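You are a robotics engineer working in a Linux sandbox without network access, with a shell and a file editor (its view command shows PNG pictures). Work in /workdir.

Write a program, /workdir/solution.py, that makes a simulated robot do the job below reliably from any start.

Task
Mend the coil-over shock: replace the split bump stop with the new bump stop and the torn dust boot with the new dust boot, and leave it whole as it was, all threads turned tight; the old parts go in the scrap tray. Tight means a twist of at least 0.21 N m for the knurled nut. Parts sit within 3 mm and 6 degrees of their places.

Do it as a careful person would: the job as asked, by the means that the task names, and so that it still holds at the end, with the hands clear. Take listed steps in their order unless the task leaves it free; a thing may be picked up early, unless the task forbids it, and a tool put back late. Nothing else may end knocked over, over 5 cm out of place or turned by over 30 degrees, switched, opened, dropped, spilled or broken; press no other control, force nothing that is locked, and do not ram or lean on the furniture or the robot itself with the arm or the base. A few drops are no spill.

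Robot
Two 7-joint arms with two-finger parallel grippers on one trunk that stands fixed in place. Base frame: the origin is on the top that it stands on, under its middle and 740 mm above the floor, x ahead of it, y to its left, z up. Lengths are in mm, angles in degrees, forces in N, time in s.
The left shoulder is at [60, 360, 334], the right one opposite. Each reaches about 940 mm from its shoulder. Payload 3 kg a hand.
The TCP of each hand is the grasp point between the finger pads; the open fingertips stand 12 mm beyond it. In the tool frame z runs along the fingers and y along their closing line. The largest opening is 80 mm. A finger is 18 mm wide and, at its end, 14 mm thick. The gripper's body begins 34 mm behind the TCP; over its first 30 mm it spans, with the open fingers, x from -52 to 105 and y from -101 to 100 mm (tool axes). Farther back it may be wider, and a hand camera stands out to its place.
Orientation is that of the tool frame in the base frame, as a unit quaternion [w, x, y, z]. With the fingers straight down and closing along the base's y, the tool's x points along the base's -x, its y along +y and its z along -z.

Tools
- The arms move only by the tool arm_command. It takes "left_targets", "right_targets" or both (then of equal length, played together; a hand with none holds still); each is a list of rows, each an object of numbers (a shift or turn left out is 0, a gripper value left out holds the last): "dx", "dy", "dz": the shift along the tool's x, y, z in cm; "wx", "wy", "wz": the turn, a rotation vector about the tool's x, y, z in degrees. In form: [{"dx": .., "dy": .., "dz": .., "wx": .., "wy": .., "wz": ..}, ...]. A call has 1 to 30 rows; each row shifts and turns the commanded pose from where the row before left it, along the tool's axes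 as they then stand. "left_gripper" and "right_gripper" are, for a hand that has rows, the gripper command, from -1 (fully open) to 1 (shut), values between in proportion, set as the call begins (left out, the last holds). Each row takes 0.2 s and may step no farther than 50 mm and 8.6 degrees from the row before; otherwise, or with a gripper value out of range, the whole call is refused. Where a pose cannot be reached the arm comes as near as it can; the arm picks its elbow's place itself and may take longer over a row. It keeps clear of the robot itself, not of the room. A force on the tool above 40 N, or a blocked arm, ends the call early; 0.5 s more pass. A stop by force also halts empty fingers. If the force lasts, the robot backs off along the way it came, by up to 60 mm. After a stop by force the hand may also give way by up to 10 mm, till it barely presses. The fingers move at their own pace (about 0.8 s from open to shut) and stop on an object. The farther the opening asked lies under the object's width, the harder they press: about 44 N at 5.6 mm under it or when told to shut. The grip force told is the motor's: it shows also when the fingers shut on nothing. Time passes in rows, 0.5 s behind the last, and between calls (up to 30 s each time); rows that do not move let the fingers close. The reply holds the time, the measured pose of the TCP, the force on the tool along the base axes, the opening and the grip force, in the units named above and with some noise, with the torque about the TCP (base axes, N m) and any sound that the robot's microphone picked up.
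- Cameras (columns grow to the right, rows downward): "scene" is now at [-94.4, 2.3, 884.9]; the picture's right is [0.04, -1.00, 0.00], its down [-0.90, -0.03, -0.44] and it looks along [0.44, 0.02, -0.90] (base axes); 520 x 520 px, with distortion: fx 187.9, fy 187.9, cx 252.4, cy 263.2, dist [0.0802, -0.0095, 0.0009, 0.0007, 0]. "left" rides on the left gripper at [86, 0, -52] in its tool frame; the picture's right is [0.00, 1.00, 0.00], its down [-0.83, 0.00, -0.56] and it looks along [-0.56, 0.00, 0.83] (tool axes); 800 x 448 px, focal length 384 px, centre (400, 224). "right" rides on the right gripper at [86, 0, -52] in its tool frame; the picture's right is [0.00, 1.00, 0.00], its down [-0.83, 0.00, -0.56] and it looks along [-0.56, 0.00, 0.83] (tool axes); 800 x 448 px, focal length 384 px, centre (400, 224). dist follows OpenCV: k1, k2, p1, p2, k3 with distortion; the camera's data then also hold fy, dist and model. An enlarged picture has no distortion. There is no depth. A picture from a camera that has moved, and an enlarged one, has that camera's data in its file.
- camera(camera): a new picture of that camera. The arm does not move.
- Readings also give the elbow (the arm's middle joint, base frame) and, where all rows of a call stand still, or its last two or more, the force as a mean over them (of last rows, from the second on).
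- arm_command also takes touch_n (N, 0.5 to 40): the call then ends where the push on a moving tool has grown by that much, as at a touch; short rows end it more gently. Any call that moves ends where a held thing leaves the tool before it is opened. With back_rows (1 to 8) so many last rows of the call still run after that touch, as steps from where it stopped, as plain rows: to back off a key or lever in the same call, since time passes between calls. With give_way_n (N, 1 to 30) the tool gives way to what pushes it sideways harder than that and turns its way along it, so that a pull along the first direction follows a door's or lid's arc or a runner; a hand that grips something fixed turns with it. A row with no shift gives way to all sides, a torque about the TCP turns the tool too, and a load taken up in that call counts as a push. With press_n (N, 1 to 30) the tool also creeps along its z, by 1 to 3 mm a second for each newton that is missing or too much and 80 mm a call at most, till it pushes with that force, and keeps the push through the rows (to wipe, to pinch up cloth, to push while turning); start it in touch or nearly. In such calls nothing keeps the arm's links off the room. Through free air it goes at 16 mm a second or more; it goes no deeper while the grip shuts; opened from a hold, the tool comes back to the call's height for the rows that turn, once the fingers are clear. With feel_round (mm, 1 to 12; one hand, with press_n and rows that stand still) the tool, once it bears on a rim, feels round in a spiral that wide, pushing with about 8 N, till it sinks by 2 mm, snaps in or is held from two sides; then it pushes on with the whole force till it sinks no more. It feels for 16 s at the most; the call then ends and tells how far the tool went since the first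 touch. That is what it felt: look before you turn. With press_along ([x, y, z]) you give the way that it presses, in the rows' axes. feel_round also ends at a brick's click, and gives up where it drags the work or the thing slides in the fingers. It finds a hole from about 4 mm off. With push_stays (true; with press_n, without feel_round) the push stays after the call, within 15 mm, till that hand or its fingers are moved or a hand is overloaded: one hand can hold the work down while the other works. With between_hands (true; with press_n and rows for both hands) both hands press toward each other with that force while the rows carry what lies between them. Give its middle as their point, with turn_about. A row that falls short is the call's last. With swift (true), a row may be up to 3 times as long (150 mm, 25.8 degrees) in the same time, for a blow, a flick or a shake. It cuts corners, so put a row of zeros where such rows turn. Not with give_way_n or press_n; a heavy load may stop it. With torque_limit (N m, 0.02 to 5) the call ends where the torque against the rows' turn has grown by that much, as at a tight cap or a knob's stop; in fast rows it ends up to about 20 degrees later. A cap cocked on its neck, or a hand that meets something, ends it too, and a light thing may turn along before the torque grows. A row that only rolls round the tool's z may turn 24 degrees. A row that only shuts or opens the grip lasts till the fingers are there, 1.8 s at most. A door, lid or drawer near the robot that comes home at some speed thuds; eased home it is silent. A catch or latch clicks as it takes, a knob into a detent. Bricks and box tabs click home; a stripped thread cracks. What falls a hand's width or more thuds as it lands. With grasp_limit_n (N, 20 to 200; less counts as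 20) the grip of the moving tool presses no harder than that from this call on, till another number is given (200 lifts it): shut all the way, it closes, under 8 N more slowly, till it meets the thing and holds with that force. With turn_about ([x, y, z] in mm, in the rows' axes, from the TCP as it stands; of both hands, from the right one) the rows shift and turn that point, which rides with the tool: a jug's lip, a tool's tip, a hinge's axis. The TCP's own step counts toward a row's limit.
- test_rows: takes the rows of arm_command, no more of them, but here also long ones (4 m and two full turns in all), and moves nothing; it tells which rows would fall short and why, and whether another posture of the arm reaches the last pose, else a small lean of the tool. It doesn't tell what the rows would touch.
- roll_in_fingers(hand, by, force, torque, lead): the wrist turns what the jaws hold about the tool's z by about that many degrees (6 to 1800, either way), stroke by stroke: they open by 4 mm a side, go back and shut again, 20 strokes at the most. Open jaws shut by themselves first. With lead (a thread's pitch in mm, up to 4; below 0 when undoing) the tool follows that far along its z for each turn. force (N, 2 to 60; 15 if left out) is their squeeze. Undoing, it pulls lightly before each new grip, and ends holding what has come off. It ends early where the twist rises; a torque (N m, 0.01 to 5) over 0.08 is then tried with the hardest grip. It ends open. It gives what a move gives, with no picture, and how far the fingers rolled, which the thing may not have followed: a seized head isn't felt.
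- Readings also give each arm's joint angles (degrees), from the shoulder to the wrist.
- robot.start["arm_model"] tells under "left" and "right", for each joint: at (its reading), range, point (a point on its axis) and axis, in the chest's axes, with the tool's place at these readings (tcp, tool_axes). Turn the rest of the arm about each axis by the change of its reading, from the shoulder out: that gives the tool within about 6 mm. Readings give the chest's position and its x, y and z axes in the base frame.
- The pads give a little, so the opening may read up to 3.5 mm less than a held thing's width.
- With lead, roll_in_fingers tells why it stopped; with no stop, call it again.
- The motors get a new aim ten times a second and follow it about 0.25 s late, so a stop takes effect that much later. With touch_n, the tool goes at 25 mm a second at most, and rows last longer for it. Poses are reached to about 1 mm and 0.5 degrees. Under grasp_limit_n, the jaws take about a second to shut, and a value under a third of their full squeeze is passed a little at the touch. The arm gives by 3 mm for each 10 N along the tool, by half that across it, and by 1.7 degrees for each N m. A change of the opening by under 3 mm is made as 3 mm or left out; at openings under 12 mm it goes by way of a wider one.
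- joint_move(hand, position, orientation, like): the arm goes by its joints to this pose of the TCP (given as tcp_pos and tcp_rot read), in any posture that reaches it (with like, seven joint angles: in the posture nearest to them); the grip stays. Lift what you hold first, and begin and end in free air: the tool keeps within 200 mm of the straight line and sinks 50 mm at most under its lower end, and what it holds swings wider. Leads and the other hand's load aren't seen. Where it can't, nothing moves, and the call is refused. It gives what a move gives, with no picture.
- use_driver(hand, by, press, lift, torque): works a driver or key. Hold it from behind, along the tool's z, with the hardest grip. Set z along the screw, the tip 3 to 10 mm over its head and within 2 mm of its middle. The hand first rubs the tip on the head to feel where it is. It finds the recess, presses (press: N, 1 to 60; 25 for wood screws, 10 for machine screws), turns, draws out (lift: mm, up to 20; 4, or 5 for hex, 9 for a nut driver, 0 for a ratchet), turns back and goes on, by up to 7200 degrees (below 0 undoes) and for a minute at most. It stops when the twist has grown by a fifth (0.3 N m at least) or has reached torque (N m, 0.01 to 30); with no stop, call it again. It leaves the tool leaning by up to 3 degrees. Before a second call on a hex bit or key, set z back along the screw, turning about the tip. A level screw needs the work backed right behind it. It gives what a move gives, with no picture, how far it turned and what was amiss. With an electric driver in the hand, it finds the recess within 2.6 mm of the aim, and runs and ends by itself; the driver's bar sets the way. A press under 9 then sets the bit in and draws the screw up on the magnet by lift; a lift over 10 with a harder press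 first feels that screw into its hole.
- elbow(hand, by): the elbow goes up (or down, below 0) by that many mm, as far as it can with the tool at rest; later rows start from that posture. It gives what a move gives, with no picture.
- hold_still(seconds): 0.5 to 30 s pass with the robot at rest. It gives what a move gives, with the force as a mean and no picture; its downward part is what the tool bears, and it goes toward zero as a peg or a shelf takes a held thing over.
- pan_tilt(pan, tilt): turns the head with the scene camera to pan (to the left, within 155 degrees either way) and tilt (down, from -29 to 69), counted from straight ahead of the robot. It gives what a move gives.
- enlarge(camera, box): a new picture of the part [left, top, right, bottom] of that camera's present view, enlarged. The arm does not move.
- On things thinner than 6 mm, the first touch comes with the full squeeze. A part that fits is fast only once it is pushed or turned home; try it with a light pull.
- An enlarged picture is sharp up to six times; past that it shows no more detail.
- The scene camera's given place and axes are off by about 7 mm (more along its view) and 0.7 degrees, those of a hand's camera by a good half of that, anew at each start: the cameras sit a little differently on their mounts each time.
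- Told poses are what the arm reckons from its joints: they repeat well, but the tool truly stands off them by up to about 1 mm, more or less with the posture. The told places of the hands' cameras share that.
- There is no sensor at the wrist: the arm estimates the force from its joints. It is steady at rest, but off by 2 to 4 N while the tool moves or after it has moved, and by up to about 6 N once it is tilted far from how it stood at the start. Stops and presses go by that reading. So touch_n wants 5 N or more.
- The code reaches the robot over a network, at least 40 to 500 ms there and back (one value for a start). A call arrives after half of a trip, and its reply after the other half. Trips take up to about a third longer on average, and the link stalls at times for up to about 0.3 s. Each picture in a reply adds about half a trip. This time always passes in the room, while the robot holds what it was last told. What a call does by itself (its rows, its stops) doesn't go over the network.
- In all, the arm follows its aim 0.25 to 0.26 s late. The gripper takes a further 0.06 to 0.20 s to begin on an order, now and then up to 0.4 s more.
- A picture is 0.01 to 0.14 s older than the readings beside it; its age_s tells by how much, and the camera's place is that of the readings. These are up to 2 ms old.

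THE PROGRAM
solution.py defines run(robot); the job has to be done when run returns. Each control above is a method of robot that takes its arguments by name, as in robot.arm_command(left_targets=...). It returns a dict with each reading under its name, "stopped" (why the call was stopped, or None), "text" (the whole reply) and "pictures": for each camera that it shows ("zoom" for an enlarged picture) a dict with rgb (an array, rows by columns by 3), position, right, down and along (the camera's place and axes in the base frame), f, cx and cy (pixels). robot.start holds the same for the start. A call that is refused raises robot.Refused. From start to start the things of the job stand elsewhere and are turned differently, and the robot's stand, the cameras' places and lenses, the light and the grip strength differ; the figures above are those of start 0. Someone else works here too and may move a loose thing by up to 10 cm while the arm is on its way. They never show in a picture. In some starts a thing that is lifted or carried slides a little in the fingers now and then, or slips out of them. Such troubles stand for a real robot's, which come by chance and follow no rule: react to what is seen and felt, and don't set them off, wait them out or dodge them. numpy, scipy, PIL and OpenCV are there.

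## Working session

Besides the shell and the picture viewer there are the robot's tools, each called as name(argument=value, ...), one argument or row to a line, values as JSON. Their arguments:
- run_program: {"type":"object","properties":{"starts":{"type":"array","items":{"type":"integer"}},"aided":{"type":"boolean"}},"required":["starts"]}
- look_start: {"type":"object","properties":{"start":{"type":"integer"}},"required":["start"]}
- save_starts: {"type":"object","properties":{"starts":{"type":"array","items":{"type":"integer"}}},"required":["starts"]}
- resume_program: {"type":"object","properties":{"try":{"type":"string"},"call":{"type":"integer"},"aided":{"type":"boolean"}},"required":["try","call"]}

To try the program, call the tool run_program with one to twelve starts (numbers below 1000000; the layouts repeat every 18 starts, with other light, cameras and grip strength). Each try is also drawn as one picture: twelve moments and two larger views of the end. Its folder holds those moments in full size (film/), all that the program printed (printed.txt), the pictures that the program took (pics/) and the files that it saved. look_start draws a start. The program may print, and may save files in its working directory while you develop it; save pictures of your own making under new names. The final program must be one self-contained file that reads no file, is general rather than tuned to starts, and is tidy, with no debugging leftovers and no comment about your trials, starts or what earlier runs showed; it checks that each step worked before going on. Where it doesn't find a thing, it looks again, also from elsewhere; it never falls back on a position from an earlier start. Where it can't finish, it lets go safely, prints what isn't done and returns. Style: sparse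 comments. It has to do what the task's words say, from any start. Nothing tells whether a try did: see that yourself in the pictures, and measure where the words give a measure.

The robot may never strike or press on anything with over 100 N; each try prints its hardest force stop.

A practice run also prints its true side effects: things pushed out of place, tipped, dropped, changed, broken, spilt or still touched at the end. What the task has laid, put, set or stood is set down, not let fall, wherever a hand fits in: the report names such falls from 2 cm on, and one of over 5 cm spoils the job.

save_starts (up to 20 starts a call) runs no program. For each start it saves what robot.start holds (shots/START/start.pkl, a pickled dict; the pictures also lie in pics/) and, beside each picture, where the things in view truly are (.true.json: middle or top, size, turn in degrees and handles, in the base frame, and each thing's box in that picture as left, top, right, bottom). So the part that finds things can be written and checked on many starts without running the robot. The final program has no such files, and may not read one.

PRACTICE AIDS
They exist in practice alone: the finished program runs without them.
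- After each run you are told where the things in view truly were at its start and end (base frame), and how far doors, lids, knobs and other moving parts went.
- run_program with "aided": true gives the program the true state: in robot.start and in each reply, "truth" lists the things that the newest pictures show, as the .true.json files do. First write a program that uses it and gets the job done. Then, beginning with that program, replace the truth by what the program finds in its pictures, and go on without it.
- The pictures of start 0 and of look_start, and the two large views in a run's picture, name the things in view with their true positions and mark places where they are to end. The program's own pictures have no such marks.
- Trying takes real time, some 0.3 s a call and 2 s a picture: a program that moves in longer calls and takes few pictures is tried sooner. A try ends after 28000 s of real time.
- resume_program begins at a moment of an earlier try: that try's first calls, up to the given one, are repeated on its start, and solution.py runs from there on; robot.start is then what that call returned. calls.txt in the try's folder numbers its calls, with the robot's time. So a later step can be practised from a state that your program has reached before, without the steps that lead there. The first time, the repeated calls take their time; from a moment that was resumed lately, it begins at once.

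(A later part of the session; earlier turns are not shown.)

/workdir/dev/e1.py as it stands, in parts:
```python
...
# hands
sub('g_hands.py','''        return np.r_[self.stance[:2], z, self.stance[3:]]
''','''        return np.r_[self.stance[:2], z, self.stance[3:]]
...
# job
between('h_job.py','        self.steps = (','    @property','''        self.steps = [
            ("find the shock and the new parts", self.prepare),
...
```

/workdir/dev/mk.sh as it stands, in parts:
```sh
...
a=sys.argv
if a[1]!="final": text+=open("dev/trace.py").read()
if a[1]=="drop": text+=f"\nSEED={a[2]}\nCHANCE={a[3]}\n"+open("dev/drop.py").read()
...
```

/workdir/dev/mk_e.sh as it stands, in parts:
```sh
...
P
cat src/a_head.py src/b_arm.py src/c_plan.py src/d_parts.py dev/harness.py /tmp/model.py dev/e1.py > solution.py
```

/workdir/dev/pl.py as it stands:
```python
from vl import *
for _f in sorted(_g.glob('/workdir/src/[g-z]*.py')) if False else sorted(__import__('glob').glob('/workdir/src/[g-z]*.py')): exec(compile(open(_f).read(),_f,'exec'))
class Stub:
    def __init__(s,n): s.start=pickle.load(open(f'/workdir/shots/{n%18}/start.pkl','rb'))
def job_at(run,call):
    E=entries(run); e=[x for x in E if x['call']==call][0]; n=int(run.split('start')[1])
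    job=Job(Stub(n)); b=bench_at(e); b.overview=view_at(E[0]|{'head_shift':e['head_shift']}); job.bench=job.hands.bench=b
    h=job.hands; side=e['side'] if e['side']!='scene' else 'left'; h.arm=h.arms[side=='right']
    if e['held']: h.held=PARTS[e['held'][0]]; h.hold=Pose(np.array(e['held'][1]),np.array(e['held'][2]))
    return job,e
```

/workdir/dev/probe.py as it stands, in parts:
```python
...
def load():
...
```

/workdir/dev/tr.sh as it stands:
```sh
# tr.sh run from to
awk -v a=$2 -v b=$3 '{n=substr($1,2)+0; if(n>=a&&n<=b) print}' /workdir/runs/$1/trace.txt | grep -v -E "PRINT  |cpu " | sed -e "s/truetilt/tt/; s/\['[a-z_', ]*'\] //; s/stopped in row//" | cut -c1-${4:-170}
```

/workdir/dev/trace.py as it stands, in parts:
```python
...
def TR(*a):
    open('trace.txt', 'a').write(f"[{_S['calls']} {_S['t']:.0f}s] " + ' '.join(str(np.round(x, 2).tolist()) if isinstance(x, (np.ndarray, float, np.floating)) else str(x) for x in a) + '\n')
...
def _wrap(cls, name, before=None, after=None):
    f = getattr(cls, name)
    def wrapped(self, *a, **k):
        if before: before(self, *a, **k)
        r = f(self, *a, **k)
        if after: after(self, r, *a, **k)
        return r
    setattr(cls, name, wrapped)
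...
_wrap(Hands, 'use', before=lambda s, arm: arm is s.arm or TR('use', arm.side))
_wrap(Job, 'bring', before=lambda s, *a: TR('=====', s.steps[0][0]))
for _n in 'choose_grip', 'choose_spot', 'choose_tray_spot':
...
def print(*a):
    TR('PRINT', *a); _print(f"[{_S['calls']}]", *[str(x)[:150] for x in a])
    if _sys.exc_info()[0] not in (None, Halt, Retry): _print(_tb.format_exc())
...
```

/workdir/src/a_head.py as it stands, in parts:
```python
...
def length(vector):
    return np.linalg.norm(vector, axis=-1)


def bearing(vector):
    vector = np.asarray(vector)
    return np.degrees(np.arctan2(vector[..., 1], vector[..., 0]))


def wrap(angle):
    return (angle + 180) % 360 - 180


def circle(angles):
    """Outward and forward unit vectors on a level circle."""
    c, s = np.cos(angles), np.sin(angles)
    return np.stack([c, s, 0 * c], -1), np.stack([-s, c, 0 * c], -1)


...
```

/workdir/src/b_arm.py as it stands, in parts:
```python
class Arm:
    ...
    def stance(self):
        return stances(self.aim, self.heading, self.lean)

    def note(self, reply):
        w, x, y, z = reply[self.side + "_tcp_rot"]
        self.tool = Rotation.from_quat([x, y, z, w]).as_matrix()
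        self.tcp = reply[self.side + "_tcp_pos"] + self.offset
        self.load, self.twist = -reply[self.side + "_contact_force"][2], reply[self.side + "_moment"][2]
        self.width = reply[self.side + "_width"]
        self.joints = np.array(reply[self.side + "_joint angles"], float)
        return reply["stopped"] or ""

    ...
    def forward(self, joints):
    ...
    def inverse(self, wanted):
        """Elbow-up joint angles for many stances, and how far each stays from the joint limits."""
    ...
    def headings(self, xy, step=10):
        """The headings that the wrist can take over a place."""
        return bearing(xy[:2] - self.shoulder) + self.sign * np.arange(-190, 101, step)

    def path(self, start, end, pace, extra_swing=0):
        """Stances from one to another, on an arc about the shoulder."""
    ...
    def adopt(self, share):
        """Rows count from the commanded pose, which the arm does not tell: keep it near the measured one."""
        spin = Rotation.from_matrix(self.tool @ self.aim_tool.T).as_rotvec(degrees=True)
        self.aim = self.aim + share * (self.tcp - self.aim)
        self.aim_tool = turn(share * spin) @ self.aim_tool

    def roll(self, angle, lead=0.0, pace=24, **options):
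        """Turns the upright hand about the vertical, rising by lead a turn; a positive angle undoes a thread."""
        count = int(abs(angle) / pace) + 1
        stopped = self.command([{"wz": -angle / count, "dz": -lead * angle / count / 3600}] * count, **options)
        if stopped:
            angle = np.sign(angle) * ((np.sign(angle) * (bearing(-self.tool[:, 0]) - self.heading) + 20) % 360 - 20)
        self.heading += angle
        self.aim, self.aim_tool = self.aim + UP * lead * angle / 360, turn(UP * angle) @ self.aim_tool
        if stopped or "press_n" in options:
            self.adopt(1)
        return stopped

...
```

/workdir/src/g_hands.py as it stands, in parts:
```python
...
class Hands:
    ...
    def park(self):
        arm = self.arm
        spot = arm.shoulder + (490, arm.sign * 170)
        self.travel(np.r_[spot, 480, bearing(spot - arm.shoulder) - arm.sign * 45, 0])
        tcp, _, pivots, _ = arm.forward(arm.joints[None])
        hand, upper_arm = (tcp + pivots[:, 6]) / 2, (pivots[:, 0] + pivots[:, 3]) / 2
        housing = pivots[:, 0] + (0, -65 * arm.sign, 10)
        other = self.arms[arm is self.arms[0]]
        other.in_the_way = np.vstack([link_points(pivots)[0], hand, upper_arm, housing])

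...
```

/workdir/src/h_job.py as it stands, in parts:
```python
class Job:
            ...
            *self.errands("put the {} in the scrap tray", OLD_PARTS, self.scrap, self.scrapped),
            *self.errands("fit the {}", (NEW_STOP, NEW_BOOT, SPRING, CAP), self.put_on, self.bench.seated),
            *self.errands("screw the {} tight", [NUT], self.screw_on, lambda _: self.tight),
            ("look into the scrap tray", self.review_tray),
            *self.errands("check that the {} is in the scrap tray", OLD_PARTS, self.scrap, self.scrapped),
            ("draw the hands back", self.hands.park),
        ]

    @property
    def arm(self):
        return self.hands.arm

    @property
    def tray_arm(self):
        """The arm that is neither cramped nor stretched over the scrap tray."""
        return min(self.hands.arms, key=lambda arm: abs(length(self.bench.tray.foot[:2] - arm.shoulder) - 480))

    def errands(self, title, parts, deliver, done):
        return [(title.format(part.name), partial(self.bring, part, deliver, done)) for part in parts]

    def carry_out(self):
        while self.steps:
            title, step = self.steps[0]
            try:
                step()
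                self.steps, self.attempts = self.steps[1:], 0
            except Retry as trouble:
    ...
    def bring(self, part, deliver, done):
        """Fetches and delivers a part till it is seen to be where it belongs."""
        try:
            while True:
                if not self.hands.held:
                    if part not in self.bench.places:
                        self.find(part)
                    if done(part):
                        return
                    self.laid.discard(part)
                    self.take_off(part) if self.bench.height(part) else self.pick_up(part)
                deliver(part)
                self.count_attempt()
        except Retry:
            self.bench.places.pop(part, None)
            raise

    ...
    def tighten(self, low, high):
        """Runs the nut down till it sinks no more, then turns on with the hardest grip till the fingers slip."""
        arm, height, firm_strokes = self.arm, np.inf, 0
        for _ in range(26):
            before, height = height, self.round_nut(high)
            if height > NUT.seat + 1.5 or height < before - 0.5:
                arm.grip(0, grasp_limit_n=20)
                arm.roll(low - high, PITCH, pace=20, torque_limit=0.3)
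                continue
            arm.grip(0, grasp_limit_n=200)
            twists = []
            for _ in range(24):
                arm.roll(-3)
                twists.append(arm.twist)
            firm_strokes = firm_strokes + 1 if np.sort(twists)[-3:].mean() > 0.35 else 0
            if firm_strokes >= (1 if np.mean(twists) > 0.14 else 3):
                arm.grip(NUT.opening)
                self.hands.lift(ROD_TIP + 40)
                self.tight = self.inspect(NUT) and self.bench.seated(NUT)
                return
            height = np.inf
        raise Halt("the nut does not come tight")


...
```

```bash
cd /workdir && cat > dev/t_posture.py <<'P'
import sys; sys.path.insert(0,'/workdir/dev')
from pl import *
import json,glob
def stance_of(d,s):
    w,x,y,z=d[s+'_tcp_rot']; R=Rotation.from_quat([x,y,z,w]).as_matrix()
    h=bearing(R[:,1])-90; lean=np.degrees(np.arctan2(-R[:,2]@circle(np.radians(h))[0],-R[2,2]))
    return np.r_[d[s+'_tcp_pos'],h,lean]
if __name__=='__main__':
  for run in sorted(sum([glob.glob('/workdir/runs/'+a) for a in sys.argv[1:]],[])):
    n=int(run.split('start')[1]); job=Job(Stub(n)); C=[d for d in map(json.loads,open(run+'/log.jsonl')) if d['kind']=='call' and d['left_tcp_pos']]
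    out=[]
    for arm in job.hands.arms:
        s=arm.side; D=[d for d in C if s+'_targets' in d['args']]
        W=np.array([stance_of(d,s) for d in D]); h0=np.array([arm.headings(w[:2]).mean() for w in W]); W[:,3]=h0+wrap(W[:,3]-h0)
        J=np.array([d[s+'_joint angles'] for d in D]); Jp,sp=arm.inverse(W)
        pa,pp=arm.forward(J),arm.forward(Jp)
        el=length(pa[2][:,3]-pp[2][:,3]); wr=np.degrees(np.arccos(np.clip((pa[3][:,5]*pp[3][:,5]).sum(1),-1,1)))
        ok=sp>0; first_=[d['call'] for d,j in zip(D,J) if abs(j[2])>60][:1]
        out.append(f"{s[0]} j3max {np.abs(J[:,2]).max():4.0f} from {str(first_):6} elbow p50/p95/max {np.percentile(el[ok],[50,95,100]).round()} wristaxis max {wr[ok].max():3.0f} j6min {J[:,5].min():3.0f}")
    print(run[-12:],' | '.join(out))
P
python3 dev/t_posture.py '038_*' '041_*' | tr -s ' '; python3 -c "
import pickle;print(pickle.load(open('/workdir/shots/0/start.pkl','rb'))['arm_model']['left']['range'])"
```

```text
/038_start36 l j3max 51 from [] elbow p50/p95/max [ 7. 43. 103.] wristaxis max 15 j6min 22 | r j3max 48 from [] elbow p50/p95/max [42. 78. 88.] wristaxis max 17 j6min 22
/038_start37 l j3max 51 from [] elbow p50/p95/max [ 19. 61. 129.] wristaxis max 19 j6min 15 | r j3max 26 from [] elbow p50/p95/max [ 8. 34. 41.] wristaxis max 6 j6min 45
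/038_start38 l j3max 85 from [421] elbow p50/p95/max [ 15. 245. 287.] wristaxis max 42 j6min 4 | r j3max 40 from [] elbow p50/p95/max [ 39. 89. 140.] wristaxis max 27 j6min 8
/038_start40 l j3max 148 from [255] elbow p50/p95/max [ 22. 267. 303.] wristaxis max 44 j6min 4 | r j3max 29 from [] elbow p50/p95/max [17. 47. 61.] wristaxis max 8 j6min 40
/038_start42 l j3max 86 from [411] elbow p50/p95/max [ 10. 240. 266.] wristaxis max 42 j6min 9 | r j3max 32 from [] elbow p50/p95/max [22. 61. 67.] wristaxis max 11 j6min 2
/038_start43 l j3max 86 from [423] elbow p50/p95/max [ 9. 213. 254.] wristaxis max 41 j6min 16 | r j3max 27 from [] elbow p50/p95/max [15. 38. 39.] wristaxis max 9 j6min 33
/038_start45 l j3max 75 from [39] elbow p50/p95/max [ 15. 64. 124.] wristaxis max 23 j6min 19 | r j3max 30 from [] elbow p50/p95/max [28. 69. 74.] wristaxis max 17 j6min 13
/038_start47 l j3max 149 from [252] elbow p50/p95/max [ 21. 154. 188.] wristaxis max 56 j6min -11 | r j3max 26 from [] elbow p50/p95/max [13. 21. 22.] wristaxis max 4 j6min 46
/038_start49 l j3max 54 from [] elbow p50/p95/max [ 17. 65. 124.] wristaxis max 23 j6min 16 | r j3max 25 from [] elbow p50/p95/max [28. 39. 39.] wristaxis max 7 j6min 44
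/038_start50 l j3max 62 from [233] elbow p50/p95/max [ 26. 102. 285.] wristaxis max 67 j6min 2 | r j3max 23 from [] elbow p50/p95/max [12. 31. 31.] wristaxis max 6 j6min 46
/038_start51 l j3max 82 from [421] elbow p50/p95/max [ 15. 194. 230.] wristaxis max 38 j6min 5 | r j3max 46 from [] elbow p50/p95/max [44. 67. 77.] wristaxis max 44 j6min 4
/038_start53 l j3max 81 from [39] elbow p50/p95/max [ 14. 58. 171.] wristaxis max 30 j6min 14 | r j3max 29 from [] elbow p50/p95/max [22. 60. 64.] wristaxis max 11 j6min 28
041_start112 l j3max 125 from [234] elbow p50/p95/max [ 99. 289. 304.] wristaxis max 62 j6min 1 | r j3max 27 from [] elbow p50/p95/max [15. 51. 52.] wristaxis max 3 j6min 36
041_start113 l j3max 38 from [] elbow p50/p95/max [ 5. 17. 73.] wristaxis max 9 j6min 2 | r j3max 65 from [356] elbow p50/p95/max [ 28. 89. 165.] wristaxis max 29 j6min 27
041_start114 l j3max 86 from [391] elbow p50/p95/max [ 14. 276. 293.] wristaxis max 44 j6min 9 | r j3max 32 from [] elbow p50/p95/max [25. 65. 67.] wristaxis max 11 j6min 33
041_start115 l j3max 86 from [315] elbow p50/p95/max [ 33. 271. 304.] wristaxis max 44 j6min 2 | r j3max 22 from [] elbow p50/p95/max [12. 23. 25.] wristaxis max 4 j6min 44
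041_start116 l j3max 86 from [388] elbow p50/p95/max [ 16. 232. 262.] wristaxis max 41 j6min 2 | r j3max 22 from [] elbow p50/p95/max [11. 29. 29.] wristaxis max 4 j6min 44
041_start117 l j3max 113 from [46] elbow p50/p95/max [ 48. 118. 295.] wristaxis max 42 j6min 13 | r j3max 134 from [275] elbow p50/p95/max [223. 367. 390.] wristaxis max 55 j6min -26
041_start118 l j3max 136 from [299] elbow p50/p95/max [ 13. 117. 220.] wristaxis max 51 j6min -3 | r j3max 29 from [] elbow p50/p95/max [35. 65. 66.] wristaxis max 10 j6min 43
041_start119 l j3max 154 from [201] elbow p50/p95/max [ 85. 321. 329.] wristaxis max 73 j6min 3 | r j3max 26 from [] elbow p50/p95/max [13. 21. 21.] wristaxis max 3 j6min 47
041_start120 l j3max 60 from [47] elbow p50/p95/max [ 28. 98. 167.] wristaxis max 25 j6min 25 | r j3max 69 from [407] elbow p50/p95/max [17. 50. 99.] wristaxis max 19 j6min 9
041_start121 l j3max 81 from [530] elbow p50/p95/max [ 42. 278. 290.] wristaxis max 43 j6min 13 | r j3max 41 from [] elbow p50/p95/max [13. 47. 65.] wristaxis max 76 j6min -1
041_start122 l j3max 151 from [225] elbow p50/p95/max [ 41. 96. 205.] wristaxis max 63 j6min -14 | r j3max 28 from [] elbow p50/p95/max [18. 28. 34.] wristaxis max 15 j6min 9
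041_start123 l j3max 82 from [368] elbow p50/p95/max [ 17. 247. 270.] wristaxis max 42 j6min 5 | r j3max 29 from [] elbow p50/p95/max [28. 58. 62.] wristaxis max 8 j6min 39
[[-164.0, 164.0], [-99.0, 99.0], [-164.0, 164.0], [6.0, 174.0], [-164.0, 164.0], [-33.0, 179.0], [-209.0, 119.0]]
```

```bash
cd /workdir && cat > dev/twists.py <<'P'
import json,glob,sys,numpy as np
for run in sorted(sum([glob.glob('/workdir/runs/'+a) for a in sys.argv[1:]],[])):
    C=[d for d in map(json.loads,open(run+'/log.jsonl')) if d['kind']=='call']
    strokes=[];cur=[]
    for d in C:
        if d['where'].endswith('tighten/roll') and 'torque_limit' not in d['args']:
            side='left' if 'left_targets' in d['args'] else 'right'
            cur.append(d[side+'_moment'][2]); f=d[side+'_gripper_force']; j=d[side+'_joint angles']
        elif cur: strokes.append(cur);cur=[]
    print(run[-12:],len(strokes),side[0],f,'j3',j[2],[(round(float(np.mean(s)),2),round(float(np.sort(s)[-3:].mean()),2)) for s in strokes])
    if len(strokes)>3:
        for s in strokes[:3]: print('    ',s)
P
python3 dev/twists.py '041_*'
```

```text
041_start112 6 l 40.9 j3 86.0 [(0.07, 0.38), (0.11, 0.29), (0.06, 0.32), (0.07, 0.41), (0.06, 0.43), (0.08, 0.45)]
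     [0.06, -0.19, -0.29, -0.1, 0.14, -0.01, 0.12, 0.38, 0.41, 0.25, 0.24, 0.03, -0.05, -0.06, -0.12, -0.17, 0.01, 0.14, 0.34, 0.34, 0.27, 0.28, -0.08, -0.14]
     [0.09, 0.19, 0.2, 0.24, 0.09, 0.06, -0.39, 0.11, 0.22, 0.29, 0.28, 0.29, 0.13, 0.21, 0.06, -0.04, -0.22, -0.19, 0.18, 0.28, 0.09, 0.12, 0.25, 0.14]
     [0.21, 0.04, 0.17, 0.06, -0.09, 0.13, -0.01, -0.31, 0.26, 0.38, 0.27, 0.3, 0.0, -0.07, 0.04, -0.17, -0.22, -0.31, 0.04, 0.22, 0.02, 0.26, 0.14, 0.02]
041_start113 1 r 39.0 j3 -7.0 [(0.2, 0.49)]
041_start114 1 l 34.1 j3 86.3 [(0.27, 0.56)]
041_start115 1 l 43.9 j3 86.3 [(0.39, 0.68)]
041_start116 1 l 42.1 j3 85.8 [(0.49, 0.77)]
041_start117 8 l 37.0 j3 68.9 [(0.08, 0.4), (0.14, 0.44), (0.04, 0.32), (0.14, 0.43), (0.1, 0.33), (0.11, 0.39), (0.08, 0.41), (0.1, 0.44)]
     [0.42, 0.47, 0.31, 0.32, 0.18, 0.18, -0.04, 0.1, -0.06, -0.14, 0.02, 0.27, 0.22, 0.08, 0.04, -0.08, -0.11, 0.0, -0.14, -0.29, -0.28, 0.08, 0.14, 0.3]
     [-0.07, 0.45, 0.5, 0.3, 0.31, 0.32, 0.22, 0.08, -0.17, -0.14, -0.12, 0.18, 0.23, 0.33, 0.09, 0.22, 0.08, 0.0, -0.11, -0.16, -0.12, 0.14, 0.37, 0.33]
     [0.0, -0.17, 0.2, 0.42, 0.13, 0.16, 0.19, 0.01, 0.02, -0.19, -0.14, -0.18, 0.06, 0.24, 0.03, 0.12, -0.05, 0.01, -0.08, -0.08, -0.11, 0.01, 0.12, 0.29]
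041_start118 1 l 32.3 j3 34.3 [(0.43, 0.68)]
041_start119 1 l 38.7 j3 76.4 [(0.4, 0.69)]
041_start120 1 r 38.7 j3 -40.7 [(0.34, 0.63)]
041_start121 1 l 33.5 j3 79.3 [(0.18, 0.51)]
041_start122 2 l 39.1 j3 36.7 [(0.2, 0.3), (0.45, 0.85)]
041_start123 1 l 42.1 j3 80.1 [(0.25, 0.54)]
```

```bash
cd /workdir && python3 - <<'P'
import sys
sys.path.insert(0,'dev'); from ed import *
sub('h_job.py','''            firm_strokes = firm_strokes + 1 if np.sort(twists)[-3:].mean() > 0.35 else 0
            if firm_strokes >= (1 if np.mean(twists) > 0.14 else 3):
''','''            peak = np.sort(twists)[-3:].mean()
            firm_strokes += peak > 0.3
            if firm_strokes >= 3 or (peak > 0.35 and np.mean(twists) > 0.14):
''')
sub('b_arm.py','''    def note(self, reply):
''','''    @property
    def planned_joints(self):
        return self.inverse(self.stance[None])[0][0]

    @property
    def strayed(self):
        """The arm places its elbow itself, and may drift from the posture that the plans assume."""
        return np.abs(self.joints - self.planned_joints).max() > 45

    def note(self, reply):
''')
sub('b_arm.py','''    def roll(self, angle''','''    def straighten(self):
        """Takes the planned posture, with the tool ending where it is."""
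        x, y, z, w = Rotation.from_matrix(self.tool).as_quat().tolist()
        try:
            self.note(self.robot.joint_move(hand=self.side, position=(self.tcp - self.offset).tolist(),
                                            orientation=[w, x, y, z], like=self.planned_joints.tolist()))
        except self.robot.Refused:
            return
        self.adopt(1)

    def roll(self, angle''')
sub('g_hands.py','''        tcp, _, pivots, _ = arm.forward(arm.joints[None])
''','''        if arm.strayed:
            arm.straighten()
        tcp, _, pivots, _ = arm.forward(arm.joints[None])
''')
sub('h_job.py','''                    self.laid.discard(part)
''','''                    self.laid.discard(part)
                    if self.arm.strayed:
                        self.hands.park()
''')
s=open('dev/trace.py').read()
if 'straighten' not in s:
    s=s.replace("_wrap(Job, 'bring',","_wrap(Arm, 'straighten', before=lambda s: TR('straighten', s.side, s.joints, s.planned_joints.round()), after=lambda s, r: TR('   ->', s.joints, s.tcp))\n_wrap(Job, 'bring',")
    open('dev/trace.py','w').write(s)
P
cat > /tmp/chk.py <<'P'
import sys; sys.path.insert(0,'/workdir/dev')
from t_posture import *
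for run in sorted(glob.glob('/workdir/runs/041_*')):
    n=int(run.split('start')[1]); job=Job(Stub(n)); C=[d for d in map(json.loads,open(run+'/log.jsonl')) if d['kind']=='call' and d['left_tcp_pos']]
    out=[]
    for a,b in zip(C,C[1:]):
        wa,wb=a['where'].split('/')[0],b['where'].split('/')[0]
        if wb in('take_off','pick_up') and wa!=wb:
            s='left' if 'left_targets' in a['args'] else 'right'; arm=job.hands.arms[s=='right']
            W=stance_of(a,s)[None]; h0=arm.headings(W[0,:2]).mean(); W[:,3]=h0+wrap(W[:,3]-h0)
            out.append(f"{s[0]}{np.abs(arm.inverse(W)[0][0]-a[s+'_joint angles']).max():.0f}")
    print(n,*out)
P
python3 /tmp/chk.py; sh dev/mk.sh dev
```

```text
112 l2 l7 l10 l19 l15 r27 l98 r2 l50 l42 l32
113 l9 l6 l4 l2 r26 r20 r23 r22 r24 r25
114 l3 l2 l19 l18 r27 r20 l11 l17 r15 l16
115 l6 l18 l28 l5 l0 l1 l37 l42 l34 l42 l32 l54
116 l4 l19 l32 l2 l19 l4 l11 l4 l6 l16
117 l5 l10 l15 l25 l6 r27 r20 r11 r5 r91 r109 r109 r108 r108 r108 r108 r306 r306 l11 l10
118 l6 l5 l18 l11 r26 r21 l24 l27 l39 l48 l57
119 l27 l8 l10 l21 l66 l62 l62 l28 l64 l68 l71 l69
120 l9 l26 l17 l21 l3 l2 l6 l14 l19 l21 l22
121 l7 l12 l25 r22 r22 r3 r18 r15 r12 r27 r4 r23 l20 l54 r11 r14 r7 r13 r14
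122 l1 l25 l26 l11 l6 l7 l68 l22 l26 l28 r28
123 l0 l10 l8 l23 r26 r19 l4 l17 l21 l24
1778 solution.py
```

run_program(
  starts=[108,112,117,119,121,122,124,125,126,127,128,129],
  aided=true,
)

```text
start 108: the program ran to its end; ended at 815 s after 487 calls; force stops 0; side effects: none; picture: runs/042_start108/film.png
truly, at the start (base frame, mm): new bump stop middle [294.0, -146.0, 13.0], turned 115.0 degrees; new dust boot middle [152.0, -3.0, 44.0], turned -106.0 degrees; coil spring middle [280.0, -50.0, 114.0], turned -90.0 degrees; spring top cap middle [280.0, -50.0, 169.0], turned -90.0 degrees; knurled nut middle [280.0, -50.0, 188.0], turned -90.0 degrees; torn dust boot middle [280.0, -50.0, 106.0], turned -90.0 degrees; w scrap top [242.0, 172.0, 4.0], turned -52.0 degrees; leaflet middle [517.0, -319.0, 133.0], turned -98.0 degrees
truly, at the end (base frame, mm): new dust boot middle [280.0, -51.0, 106.0], turned -105.0 degrees; coil spring middle [280.0, -50.0, 114.0], turned -91.0 degrees; spring top cap middle [279.0, -50.0, 168.0], turned -91.0 degrees; knurled nut middle [280.0, -50.0, 187.0], turned -50.0 degrees; split bump stop middle [260.0, 187.0, 17.0], turned -63.0 degrees; torn dust boot middle [193.0, 184.0, 48.0], turned -109.0 degrees; w scrap top [242.0, 172.0, 4.0], turned -52.0 degrees
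[487] Done: the shock has its new bump stop and dust boot, and the old ones are in the scrap tray.
[487] calls 487 robot s 812.8 cpu s 78

start 112: the program ran to its end; ended at 918 s after 547 calls; force stops 0; side effects: none; picture: runs/042_start112/film.png
truly, at the start (base frame, mm): new bump stop middle [457.0, 63.0, 13.0], turned 19.0 degrees; new dust boot middle [278.0, -192.0, 44.0], turned -31.0 degrees; coil spring middle [330.0, 0.0, 114.0], turned -90.0 degrees; spring top cap middle [330.0, 0.0, 169.0], turned -90.0 degrees; knurled nut middle [330.0, 0.0, 188.0], turned -90.0 degrees; torn dust boot middle [330.0, 0.0, 106.0], turned -90.0 degrees; w scrap top [433.0, 284.0, 4.0], turned -120.0 degrees; leaflet middle [601.0, -142.0, 133.0], turned -90.0 degrees
truly, at the end (base frame, mm): new dust boot middle [330.0, 0.0, 106.0], turned -29.0 degrees; coil spring middle [331.0, -1.0, 114.0], turned -90.0 degrees; spring top cap middle [330.0, 0.0, 168.0], turned -91.0 degrees; knurled nut middle [330.0, 0.0, 187.0], turned -54.0 degrees; split bump stop middle [454.0, 273.0, 17.0], turned -3.0 degrees; torn dust boot middle [386.0, 264.0, 48.0], turned -73.0 degrees
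[547] Done: the shock has its new bump stop and dust boot, and the old ones are in the scrap tray.
[547] calls 547 robot s 917.9 cpu s 66

start 117: the program ran to its end; ended at 1162 s after 666 calls; force stops 0; side effects: none; picture: runs/042_start117/film.png
truly, at the start (base frame, mm): new bump stop middle [465.0, -147.0, 13.0], turned -26.0 degrees; new dust boot middle [340.0, -341.0, 44.0], turned -3.0 degrees; coil spring middle [330.0, -100.0, 114.0], turned -90.0 degrees; spring top cap middle [330.0, -100.0, 169.0], turned -90.0 degrees; knurled nut middle [330.0, -100.0, 188.0], turned -90.0 degrees; torn dust boot middle [330.0, -100.0, 106.0], turned -90.0 degrees; w scrap top [271.0, 207.0, 4.0], turned -100.0 degrees; leaflet middle [614.0, -350.0, 133.0], turned -90.0 degrees
truly, at the end (base frame, mm): new dust boot middle [330.0, -100.0, 106.0], turned -12.0 degrees; coil spring middle [329.0, -100.0, 114.0], turned -92.0 degrees; spring top cap middle [330.0, -100.0, 168.0], turned -95.0 degrees; knurled nut middle [330.0, -100.0, 187.0], turned -5.0 degrees; split bump stop middle [296.0, 203.0, 17.0], turned -115.0 degrees; torn dust boot middle [234.0, 172.0, 48.0], turned -91.0 degrees; leaflet middle [614.0, -350.0, 133.0], turned -90.0 degrees
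[105]    [105] heard: thud
[106] Trying again to take off the knurled nut: it slipped out of the fingers
[376] Trying again to screw the knurled nut tight: it slipped out of the fingers
[403] Trying again to screw the knurled nut tight: it does not stay in one place
[444] Trying again to screw the knurled nut tight: it does not stay in one place
[473] Trying again to screw the knurled nut tight: it does not stay in one place
[666] Done: the shock has its new bump stop and dust boot, and the old ones are in the scrap tray.
[666] calls 666 robot s 1161.9 cpu s 269

start 119: the program ran to its end; ended at 859 s after 491 calls; force stops 0; side effects: none; picture: runs/042_start119/film.png
truly, at the start (base frame, mm): new bump stop middle [426.0, 144.0, 13.0], turned -11.0 degrees; new dust boot middle [329.0, -145.0, 44.0], turned -166.0 degrees; coil spring middle [330.0, 100.0, 114.0], turned -90.0 degrees; spring top cap middle [330.0, 100.0, 169.0], turned -90.0 degrees; knurled nut middle [330.0, 100.0, 188.0], turned -90.0 degrees; torn dust boot middle [330.0, 100.0, 106.0], turned -90.0 degrees; w scrap top [343.0, 288.0, 4.0], turned -98.0 degrees; leaflet middle [573.0, -95.0, 133.0], turned -87.0 degrees
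truly, at the end (base frame, mm): new dust boot middle [330.0, 100.0, 106.0], turned 180.0 degrees; coil spring middle [330.0, 100.0, 114.0], turned -96.0 degrees; spring top cap middle [331.0, 100.0, 168.0], turned 56.0 degrees; knurled nut middle [330.0, 100.0, 187.0], turned -66.0 degrees; split bump stop middle [368.0, 285.0, 17.0], turned -49.0 degrees; torn dust boot middle [308.0, 249.0, 48.0], turned 15.0 degrees
[130]    [130] heard: thud
[131] Trying again to take off the spring top cap: it slipped out of the fingers
[491] Done: the shock has its new bump stop and dust boot, and the old ones are in the scrap tray.
[491] calls 491 robot s 856.2 cpu s 80

start 121: the program ran to its end; ended at 723 s after 448 calls; force stops 0; side effects: none; picture: runs/042_start121/film.png
truly, at the start (base frame, mm): new bump stop middle [416.0, -55.0, 13.0], turned 105.0 degrees; new dust boot middle [247.0, 119.0, 44.0], turned -6.0 degrees; coil spring middle [330.0, 50.0, 114.0], turned -90.0 degrees; spring top cap middle [330.0, 50.0, 169.0], turned -90.0 degrees; knurled nut middle [330.0, 50.0, 188.0], turned -90.0 degrees; torn dust boot middle [330.0, 50.0, 106.0], turned -90.0 degrees; w scrap top [304.0, 252.0, 4.0], turned -90.0 degrees; leaflet middle [599.0, -211.0, 133.0], turned -90.0 degrees
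truly, at the end (base frame, mm): new dust boot middle [330.0, 51.0, 106.0], turned -7.0 degrees; coil spring middle [329.0, 50.0, 114.0], turned -90.0 degrees; spring top cap middle [329.0, 50.0, 168.0], turned -91.0 degrees; knurled nut middle [330.0, 50.0, 187.0], turned -61.0 degrees; split bump stop middle [329.0, 252.0, 17.0], turned -102.0 degrees; torn dust boot middle [275.0, 211.0, 48.0], turned -85.0 degrees
[448] Done: the shock has its new bump stop and dust boot, and the old ones are in the scrap tray.
[448] calls 448 robot s 721.0 cpu s 44

start 122: the program ran to its end; ended at 959 s after 483 calls; force stops 0; side effects: none; picture: runs/042_start122/film.png
truly, at the start (base frame, mm): new bump stop middle [222.0, 42.0, 13.0], turned -62.0 degrees; new dust boot middle [232.0, -94.0, 44.0], turned -101.0 degrees; coil spring middle [330.0, 100.0, 114.0], turned -90.0 degrees; spring top cap middle [330.0, 100.0, 169.0], turned -90.0 degrees; knurled nut middle [330.0, 100.0, 188.0], turned -90.0 degrees; torn dust boot middle [330.0, 100.0, 106.0], turned -90.0 degrees; w scrap top [403.0, 284.0, 4.0], turned -126.0 degrees; leaflet middle [582.0, -94.0, 133.0], turned -93.0 degrees; scrap tray middle [403.0, 284.0, 18.0], turned -126.0 degrees
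truly, at the end (base frame, mm): new dust boot middle [330.0, 100.0, 106.0], turned -104.0 degrees; coil spring middle [330.0, 99.0, 114.0], turned -90.0 degrees; spring top cap middle [331.0, 100.0, 168.0], turned -89.0 degrees; knurled nut middle [330.0, 100.0, 187.0], turned -49.0 degrees; split bump stop middle [423.0, 270.0, 17.0], turned -91.0 degrees; torn dust boot middle [351.0, 267.0, 48.0], turned -93.0 degrees; w scrap top [403.0, 284.0, 4.0], turned -126.0 degrees
[483] Done: the shock has its new bump stop and dust boot, and the old ones are in the scrap tray.
[483] calls 483 robot s 953.7 cpu s 66

start 124: the program ran to its end; ended at 870 s after 507 calls; force stops 0; side effects: none; picture: runs/042_start124/film.png
truly, at the start (base frame, mm): new bump stop middle [343.0, -176.0, 13.0], turned 133.0 degrees; new dust boot middle [207.0, -240.0, 44.0], turned 157.0 degrees; coil spring middle [280.0, -150.0, 114.0], turned -90.0 degrees; spring top cap middle [280.0, -150.0, 169.0], turned -90.0 degrees; knurled nut middle [280.0, -150.0, 188.0], turned -90.0 degrees; torn dust boot middle [280.0, -150.0, 106.0], turned -90.0 degrees; w scrap top [175.0, 139.0, 4.0], turned -83.0 degrees; leaflet middle [528.0, -373.0, 133.0], turned -99.0 degrees
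truly, at the end (base frame, mm): new dust boot middle [280.0, -150.0, 106.0], turned -178.0 degrees; coil spring middle [280.0, -150.0, 114.0], turned -93.0 degrees; spring top cap middle [280.0, -150.0, 168.0], turned -91.0 degrees; knurled nut middle [280.0, -150.0, 187.0], turned 11.0 degrees; split bump stop middle [200.0, 143.0, 17.0], turned -108.0 degrees; torn dust boot middle [149.0, 97.0, 48.0], turned -95.0 degrees; w scrap top [175.0, 139.0, 4.0], turned -83.0 degrees; leaflet middle [528.0, -373.0, 133.0], turned -99.0 degrees
[234] Trying again to fit the new bump stop: the fingers met something
[507] Done: the shock has its new bump stop and dust boot, and the old ones are in the scrap tray.
[507] calls 507 robot s 867.4 cpu s 93

start 125: the program ran to its end; ended at 740 s after 450 calls; force stops 0; side effects: none; picture: runs/042_start125/film.png
truly, at the start (base frame, mm): new bump stop middle [446.0, -264.0, 13.0], turned 119.0 degrees; new dust boot middle [444.0, -49.0, 44.0], turned 85.0 degrees; coil spring middle [330.0, -100.0, 114.0], turned -90.0 degrees; spring top cap middle [330.0, -100.0, 169.0], turned -90.0 degrees; knurled nut middle [330.0, -100.0, 188.0], turned -90.0 degrees; torn dust boot middle [330.0, -100.0, 106.0], turned -90.0 degrees; w scrap top [273.0, 171.0, 4.0], turned -106.0 degrees; leaflet middle [594.0, -267.0, 133.0], turned -89.0 degrees
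truly, at the end (base frame, mm): new dust boot middle [330.0, -100.0, 106.0], turned 84.0 degrees; coil spring middle [329.0, -100.0, 114.0], turned -91.0 degrees; spring top cap middle [330.0, -100.0, 168.0], turned -88.0 degrees; knurled nut middle [330.0, -100.0, 187.0], turned -34.0 degrees; split bump stop middle [274.0, 173.0, 17.0], turned -82.0 degrees; torn dust boot middle [227.0, 140.0, 48.0], turned -93.0 degrees
[450] Done: the shock has its new bump stop and dust boot, and the old ones are in the scrap tray.
[450] calls 450 robot s 737.8 cpu s 45

start 126: the program ran to its end; ended at 797 s after 469 calls; force stops 0; side effects: none; picture: runs/042_start126/film.png
truly, at the start (base frame, mm): new bump stop middle [294.0, -146.0, 13.0], turned 115.0 degrees; new dust boot middle [152.0, -3.0, 44.0], turned -106.0 degrees; coil spring middle [280.0, -50.0, 114.0], turned -90.0 degrees; spring top cap middle [280.0, -50.0, 169.0], turned -90.0 degrees; knurled nut middle [280.0, -50.0, 188.0], turned -90.0 degrees; torn dust boot middle [280.0, -50.0, 106.0], turned -90.0 degrees; w scrap top [242.0, 172.0, 4.0], turned -52.0 degrees; leaflet middle [517.0, -319.0, 133.0], turned -98.0 degrees
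truly, at the end (base frame, mm): new dust boot middle [280.0, -50.0, 106.0], turned -105.0 degrees; coil spring middle [280.0, -50.0, 114.0], turned -91.0 degrees; spring top cap middle [280.0, -51.0, 168.0], turned -91.0 degrees; knurled nut middle [280.0, -50.0, 187.0], turned -39.0 degrees; split bump stop middle [262.0, 188.0, 17.0], turned -60.0 degrees; torn dust boot middle [192.0, 187.0, 48.0], turned -107.0 degrees; w scrap top [242.0, 172.0, 4.0], turned -52.0 degrees
[469] Done: the shock has its new bump stop and dust boot, and the old ones are in the scrap tray.
[469] calls 469 robot s 797.3 cpu s 58

start 127: the program ran to its end; ended at 777 s after 484 calls; force stops 0; side effects: none; picture: runs/042_start127/film.png
truly, at the start (base frame, mm): new bump stop middle [264.0, -68.0, 13.0], turned 19.0 degrees; new dust boot middle [314.0, -150.0, 44.0], turned -133.0 degrees; coil spring middle [330.0, 50.0, 114.0], turned -90.0 degrees; spring top cap middle [330.0, 50.0, 169.0], turned -90.0 degrees; knurled nut middle [330.0, 50.0, 188.0], turned -90.0 degrees; torn dust boot middle [330.0, 50.0, 106.0], turned -90.0 degrees; w scrap top [348.0, 247.0, 4.0], turned -110.0 degrees; leaflet middle [599.0, -57.0, 133.0], turned -94.0 degrees
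truly, at the end (base frame, mm): new dust boot middle [330.0, 50.0, 106.0], turned -124.0 degrees; coil spring middle [331.0, 50.0, 114.0], turned -91.0 degrees; spring top cap middle [330.0, 51.0, 168.0], turned -91.0 degrees; knurled nut middle [330.0, 50.0, 187.0], turned 33.0 degrees; split bump stop middle [372.0, 239.0, 17.0], turned -27.0 degrees; torn dust boot middle [306.0, 219.0, 48.0], turned -91.0 degrees
[484] Done: the shock has its new bump stop and dust boot, and the old ones are in the scrap tray.
[484] calls 484 robot s 774.0 cpu s 46

start 128: the program ran to its end; ended at 790 s after 468 calls; force stops 0; side effects: none; picture: runs/042_start128/film.png
truly, at the start (base frame, mm): new bump stop middle [294.0, -158.0, 13.0], turned -107.0 degrees; new dust boot middle [258.0, -394.0, 44.0], turned 56.0 degrees; coil spring middle [230.0, -50.0, 114.0], turned -90.0 degrees; spring top cap middle [230.0, -50.0, 169.0], turned -90.0 degrees; knurled nut middle [230.0, -50.0, 188.0], turned -90.0 degrees; w scrap top [327.0, 198.0, 4.0], turned -57.0 degrees; leaflet middle [469.0, -224.0, 133.0], turned -83.0 degrees
truly, at the end (base frame, mm): new dust boot middle [229.0, -50.0, 106.0], turned 57.0 degrees; coil spring middle [230.0, -50.0, 114.0], turned -90.0 degrees; spring top cap middle [230.0, -50.0, 168.0], turned -90.0 degrees; knurled nut middle [230.0, -50.0, 187.0], turned -55.0 degrees; split bump stop middle [348.0, 212.0, 17.0], turned -85.0 degrees; torn dust boot middle [284.0, 213.0, 48.0], turned -92.0 degrees; w scrap top [327.0, 198.0, 4.0], turned -57.0 degrees
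[468] Done: the shock has its new bump stop and dust boot, and the old ones are in the scrap tray.
[468] calls 468 robot s 788.2 cpu s 65

start 129: the program ran to its end; ended at 716 s after 443 calls; force stops 0; side effects: none; picture: runs/042_start129/film.png
truly, at the start (base frame, mm): new bump stop middle [277.0, -269.0, 13.0], turned -158.0 degrees; new dust boot middle [132.0, -65.0, 44.0], turned -141.0 degrees; coil spring middle [330.0, 0.0, 114.0], turned -90.0 degrees; spring top cap middle [330.0, 0.0, 169.0], turned -90.0 degrees; knurled nut middle [330.0, 0.0, 188.0], turned -90.0 degrees; torn dust boot middle [330.0, 0.0, 106.0], turned -90.0 degrees; w scrap top [296.0, 263.0, 4.0], turned -102.0 degrees; leaflet middle [587.0, -244.0, 133.0], turned -84.0 degrees
truly, at the end (base frame, mm): new dust boot middle [330.0, 0.0, 106.0], turned -142.0 degrees; coil spring middle [331.0, 0.0, 114.0], turned -86.0 degrees; spring top cap middle [330.0, -1.0, 168.0], turned -91.0 degrees; knurled nut middle [330.0, 0.0, 187.0], turned -49.0 degrees; split bump stop middle [320.0, 259.0, 17.0], turned -123.0 degrees; torn dust boot middle [255.0, 229.0, 48.0], turned -91.0 degrees
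[443] Done: the shock has its new bump stop and dust boot, and the old ones are in the scrap tray.
[443] calls 443 robot s 713.9 cpu s 42
```

```bash
cd /workdir; grep -h -A1 straighten runs/042_*/trace.txt | grep -v '^--' | cut -c1-150 | head -12; grep -c straighten runs/042_*/trace.txt | cut -d_ -f2 | tr '\n' ' '; echo; sh dev/tr.sh 042_start117 374 404 165 | grep -v "  see [sc]"
```

```text
[479 811s] straighten left [-67.8, -10.7, 44.4, 105.3, 7.5, 82.8, -50.8] [-19.0, -8.0, 0.0, 106.0, 0.0, 82.0, -45.0]
[480 813s]    -> [-20.1, -7.6, 1.0, 105.7, 0.0, 81.9, -44.9] [550.47, 529.76, 479.43]
[538 911s] straighten left [-71.1, -11.9, 46.8, 105.7, 9.0, 82.6, -52.0] [-19.0, -8.0, -0.0, 106.0, -0.0, 82.0, -45.0]
[539 913s]    -> [-19.8, -8.2, 0.6, 106.4, 0.2, 81.3, -45.0] [548.91, 530.66, 479.8]
[657 1155s] straighten left [-105.3, 42.9, 113.1, 103.4, -39.4, 95.1, -15.5] [-19.0, -8.0, -0.0, 106.0, 0.0, 82.0, -45.0]
[658 1159s]    -> [-19.9, -8.0, 0.8, 106.2, -0.2, 81.5, -45.3] [549.03, 530.98, 479.92]
[483 854s] straighten left [-69.0, -11.6, 44.9, 105.8, 8.3, 82.6, -51.6] [-19.0, -8.0, -0.0, 106.0, 0.0, 82.0, -45.0]
[484 856s]    -> [-20.5, -8.2, 1.1, 106.2, 0.1, 81.7, -45.1] [549.47, 530.01, 480.51]
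[176 304s] straighten left [72.7, -39.5, -67.5, 103.5, -35.9, 93.1, -17.5] [-19.0, -8.0, 0.0, 106.0, 0.0, 82.0, -45.0]
[177 307s]    -> [-17.5, -7.7, -1.5, 105.7, 0.0, 82.0, -45.0] [550.75, 530.07, 479.98]
[169 274s] straighten left [41.9, -14.8, -54.0, 105.9, -12.0, 82.8, -35.5] [-19.0, -8.0, -0.0, 106.0, 0.0, 82.0, -45.0]
[170 276s]    -> [-18.3, -8.1, -0.8, 106.2, -0.1, 81.6, -44.8] [548.26, 529.84, 480.22]
start108/trace.txt:1 start112/trace.txt:1 start117/trace.txt:1 start119/trace.txt:1 start121/trace.txt:0 start122/trace.txt:0 start124/trace.txt:1 start125/trace.txt:2 start126/trace.txt:1 start127/trace.txt:0 start128/trace.txt:1 start129/trace.txt:0 
[374 617s]   hold knurled nut w 29.1 [0.56, -0.01, 4.51] lean -0.01 at [497.6, -23.9, 34.0] tilt 0 err [-0.4, 1.1, 0.0] tt 0
[374 617s] screw_on knurled nut
[375 619s] stop:  5 (left hand): the held thing left the tool; the comman | screw_on/line_up/travel/go/move
[376 619s] PRINT Trying again to screw the knurled nut tight: it slipped out of the fingers
[378 622s] ===== screw the knurled nut tight
[378 622s] find knurled nut
[379 622s]   see knurled nut 0.52 OK at [530.2, 11.9, 8.0] tilt 0 err [0.2, -0.1, -0.0] tt 180
[379 622s] pick_up knurled nut
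[379 622s]   choose_grip knurled nut left [530.17, 11.9, 13.49, -206.5, 0.0] room 48.61 open 52
[381 627s]   see knurled nut 0.55 OK at [530.6, 12.1, 8.0] tilt 0 err [0.6, 0.1, -0.0] tt 180
[381 627s]   choose_grip knurled nut left [530.58, 12.07, 13.49, -206.46, 0.0] room 48.55 open 52
[383 631s]   see knurled nut 0.51 OK at [529.4, 12.4, 8.0] tilt 180 err [-0.6, 0.4, -0.0] tt 180
[383 631s]   choose_grip knurled nut left [529.39, 12.36, 15.83, -206.51, -26.0] room 19.4 open 52
[386 643s]   see knurled nut 0.55 OK at [530.8, 12.0, 8.0] tilt 0 err [0.8, 0.0, -0.0] tt 180
[386 643s]   choose_grip knurled nut left [530.77, 12.04, 13.48, -206.46, 0.0] room 48.44 open 52
[388 646s]   see knurled nut 0.5 OK at [528.9, 12.8, 8.0] tilt 180 err [-1.1, 0.8, 0.0] tt 180
[388 646s]   choose_grip knurled nut left [528.87, 12.85, 15.83, -206.5, -26.0] room 19.99 open 52
[391 659s]   see knurled nut 0.54 OK at [530.8, 11.9, 8.0] tilt 0 err [0.8, -0.1, -0.0] tt 180
[391 659s]   choose_grip knurled nut left [530.79, 11.94, 13.49, -206.46, 0.0] room 48.36 open 52
[393 663s]   see knurled nut 0.52 OK at [529.9, 12.7, 8.0] tilt 180 err [-0.1, 0.7, -0.0] tt 180
[393 663s]   choose_grip knurled nut left [529.95, 12.67, 15.83, -206.45, -26.0] room 19.59 open 52
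[396 674s]   see knurled nut 0.54 OK at [530.6, 12.2, 8.0] tilt 0 err [0.6, 0.2, -0.0] tt 180
[396 674s]   choose_grip knurled nut left [530.58, 12.15, 13.48, -206.46, 0.0] room 48.62 open 52
[398 678s]   see knurled nut 0.51 OK at [529.6, 12.5, 8.0] tilt 180 err [-0.4, 0.5, -0.0] tt 180
[398 678s]   choose_grip knurled nut left [529.63, 12.53, 15.83, -206.48, -26.0] room 19.52 open 52
[401 689s]   see knurled nut 0.54 OK at [530.7, 11.9, 8.0] tilt 0 err [0.7, -0.1, -0.0] tt 180
[401 689s]   choose_grip knurled nut left [530.74, 11.85, 13.48, -206.47, 0.0] room 48.31 open 52
[403 693s]   see knurled nut 0.51 OK at [529.7, 12.6, 8.0] tilt 180 err [-0.3, 0.6, -0.0] tt 180
[403 693s] PRINT Trying again to screw the knurled nut tight: it does not stay in one place
```

```bash
cd /workdir && sh dev/tr.sh 042_start124 222 235 165 | grep -v "  see [sck]"; python3 dev/t_posture.py '042_*' | tr -s ' ' | sed 's/elbow p50.p95.max//g; s/wristaxis max/w/g'
```

```text
[225 384s] ===== fit the new bump stop
[225 384s] pick_up new bump stop
[225 384s]   choose_grip new bump stop right [343.16, -174.96, 18.99, 18.16, 42.0] room 4.37 open 54
[229 392s]   see new bump stop 0.61 OK at [342.7, -176.5, 13.0] tilt 0 err [-0.3, -0.5, -0.0] tt 0
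[229 392s]   see new dust boot 0.63 OK at [207.1, -240.0, 43.4] tilt 0 err [0.1, 0.0, -0.6] tt 0
[229 392s]   choose_grip new bump stop right [342.67, -176.47, 18.99, 17.99, 42.0] room 3.99 open 54
[231 396s]   see new bump stop 0.67 OK at [342.5, -176.5, 13.0] tilt 0 err [-0.5, -0.5, -0.0] tt 0
[231 396s]   choose_grip new bump stop right [342.47, -176.5, 18.95, 18.0, 42.0] room 3.79 open 54
[233 403s] stop:  15 (right hand): the force on the tool changed by as mu | pick_up/close_on/lower/move
[234 404s] stop:  2 (right hand): the force on the tool changed by as muc | pick_up/close_on/lower/move
[234 404s] PRINT Trying again to fit the new bump stop: the fingers met something
042_start108 l j3max 89 from [417]  [ 8. 262. 292.] w 42 j6min 11 | r j3max 52 from []  [ 41. 100. 111.] w 18 j6min 6
042_start112 l j3max 86 from [383]  [ 42. 286. 303.] w 44 j6min 1 | r j3max 25 from []  [12. 18. 23.] w 3 j6min 44
042_start117 l j3max 113 from [39]  [ 30. 224. 292.] w 42 j6min -15 | r j3max 36 from []  [35. 83. 91.] w 22 j6min 13
042_start119 l j3max 78 from [379]  [ 35. 296. 322.] w 45 j6min 8 | r j3max 34 from []  [ 9. 26. 29.] w 5 j6min 47
042_start121 l j3max 78 from [386]  [ 27. 186. 210.] w 35 j6min 13 | r j3max 29 from []  [19. 31. 34.] w 6 j6min 44
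042_start122 l j3max 151 from [221]  [ 30. 97. 179.] w 60 j6min -14 | r j3max 29 from []  [19. 30. 34.] w 14 j6min 8
042_start124 l j3max 86 from [174]  [ 44. 225. 259.] w 38 j6min 14 | r j3max 51 from []  [ 47. 124. 138.] w 23 j6min 22
042_start125 l j3max 112 from [43]  [ 33. 229. 275.] w 40 j6min 16 | r j3max 32 from []  [24. 65. 74.] w 11 j6min 29
042_start126 l j3max 89 from [384]  [ 13. 271. 297.] w 43 j6min 9 | r j3max 34 from []  [31. 69. 79.] w 17 j6min -1
042_start127 l j3max 56 from []  [ 21. 71. 138.] w 28 j6min 13 | r j3max 23 from []  [14. 25. 25.] w 4 j6min 46
042_start128 l j3max 85 from [378]  [ 28. 270. 291.] w 43 j6min 3 | r j3max 44 from []  [ 33. 95. 116.] w 29 j6min 8
042_start129 l j3max 86 from [385]  [ 12. 198. 223.] w 37 j6min 17 | r j3max 28 from []  [19. 57. 59.] w 10 j6min 32
```

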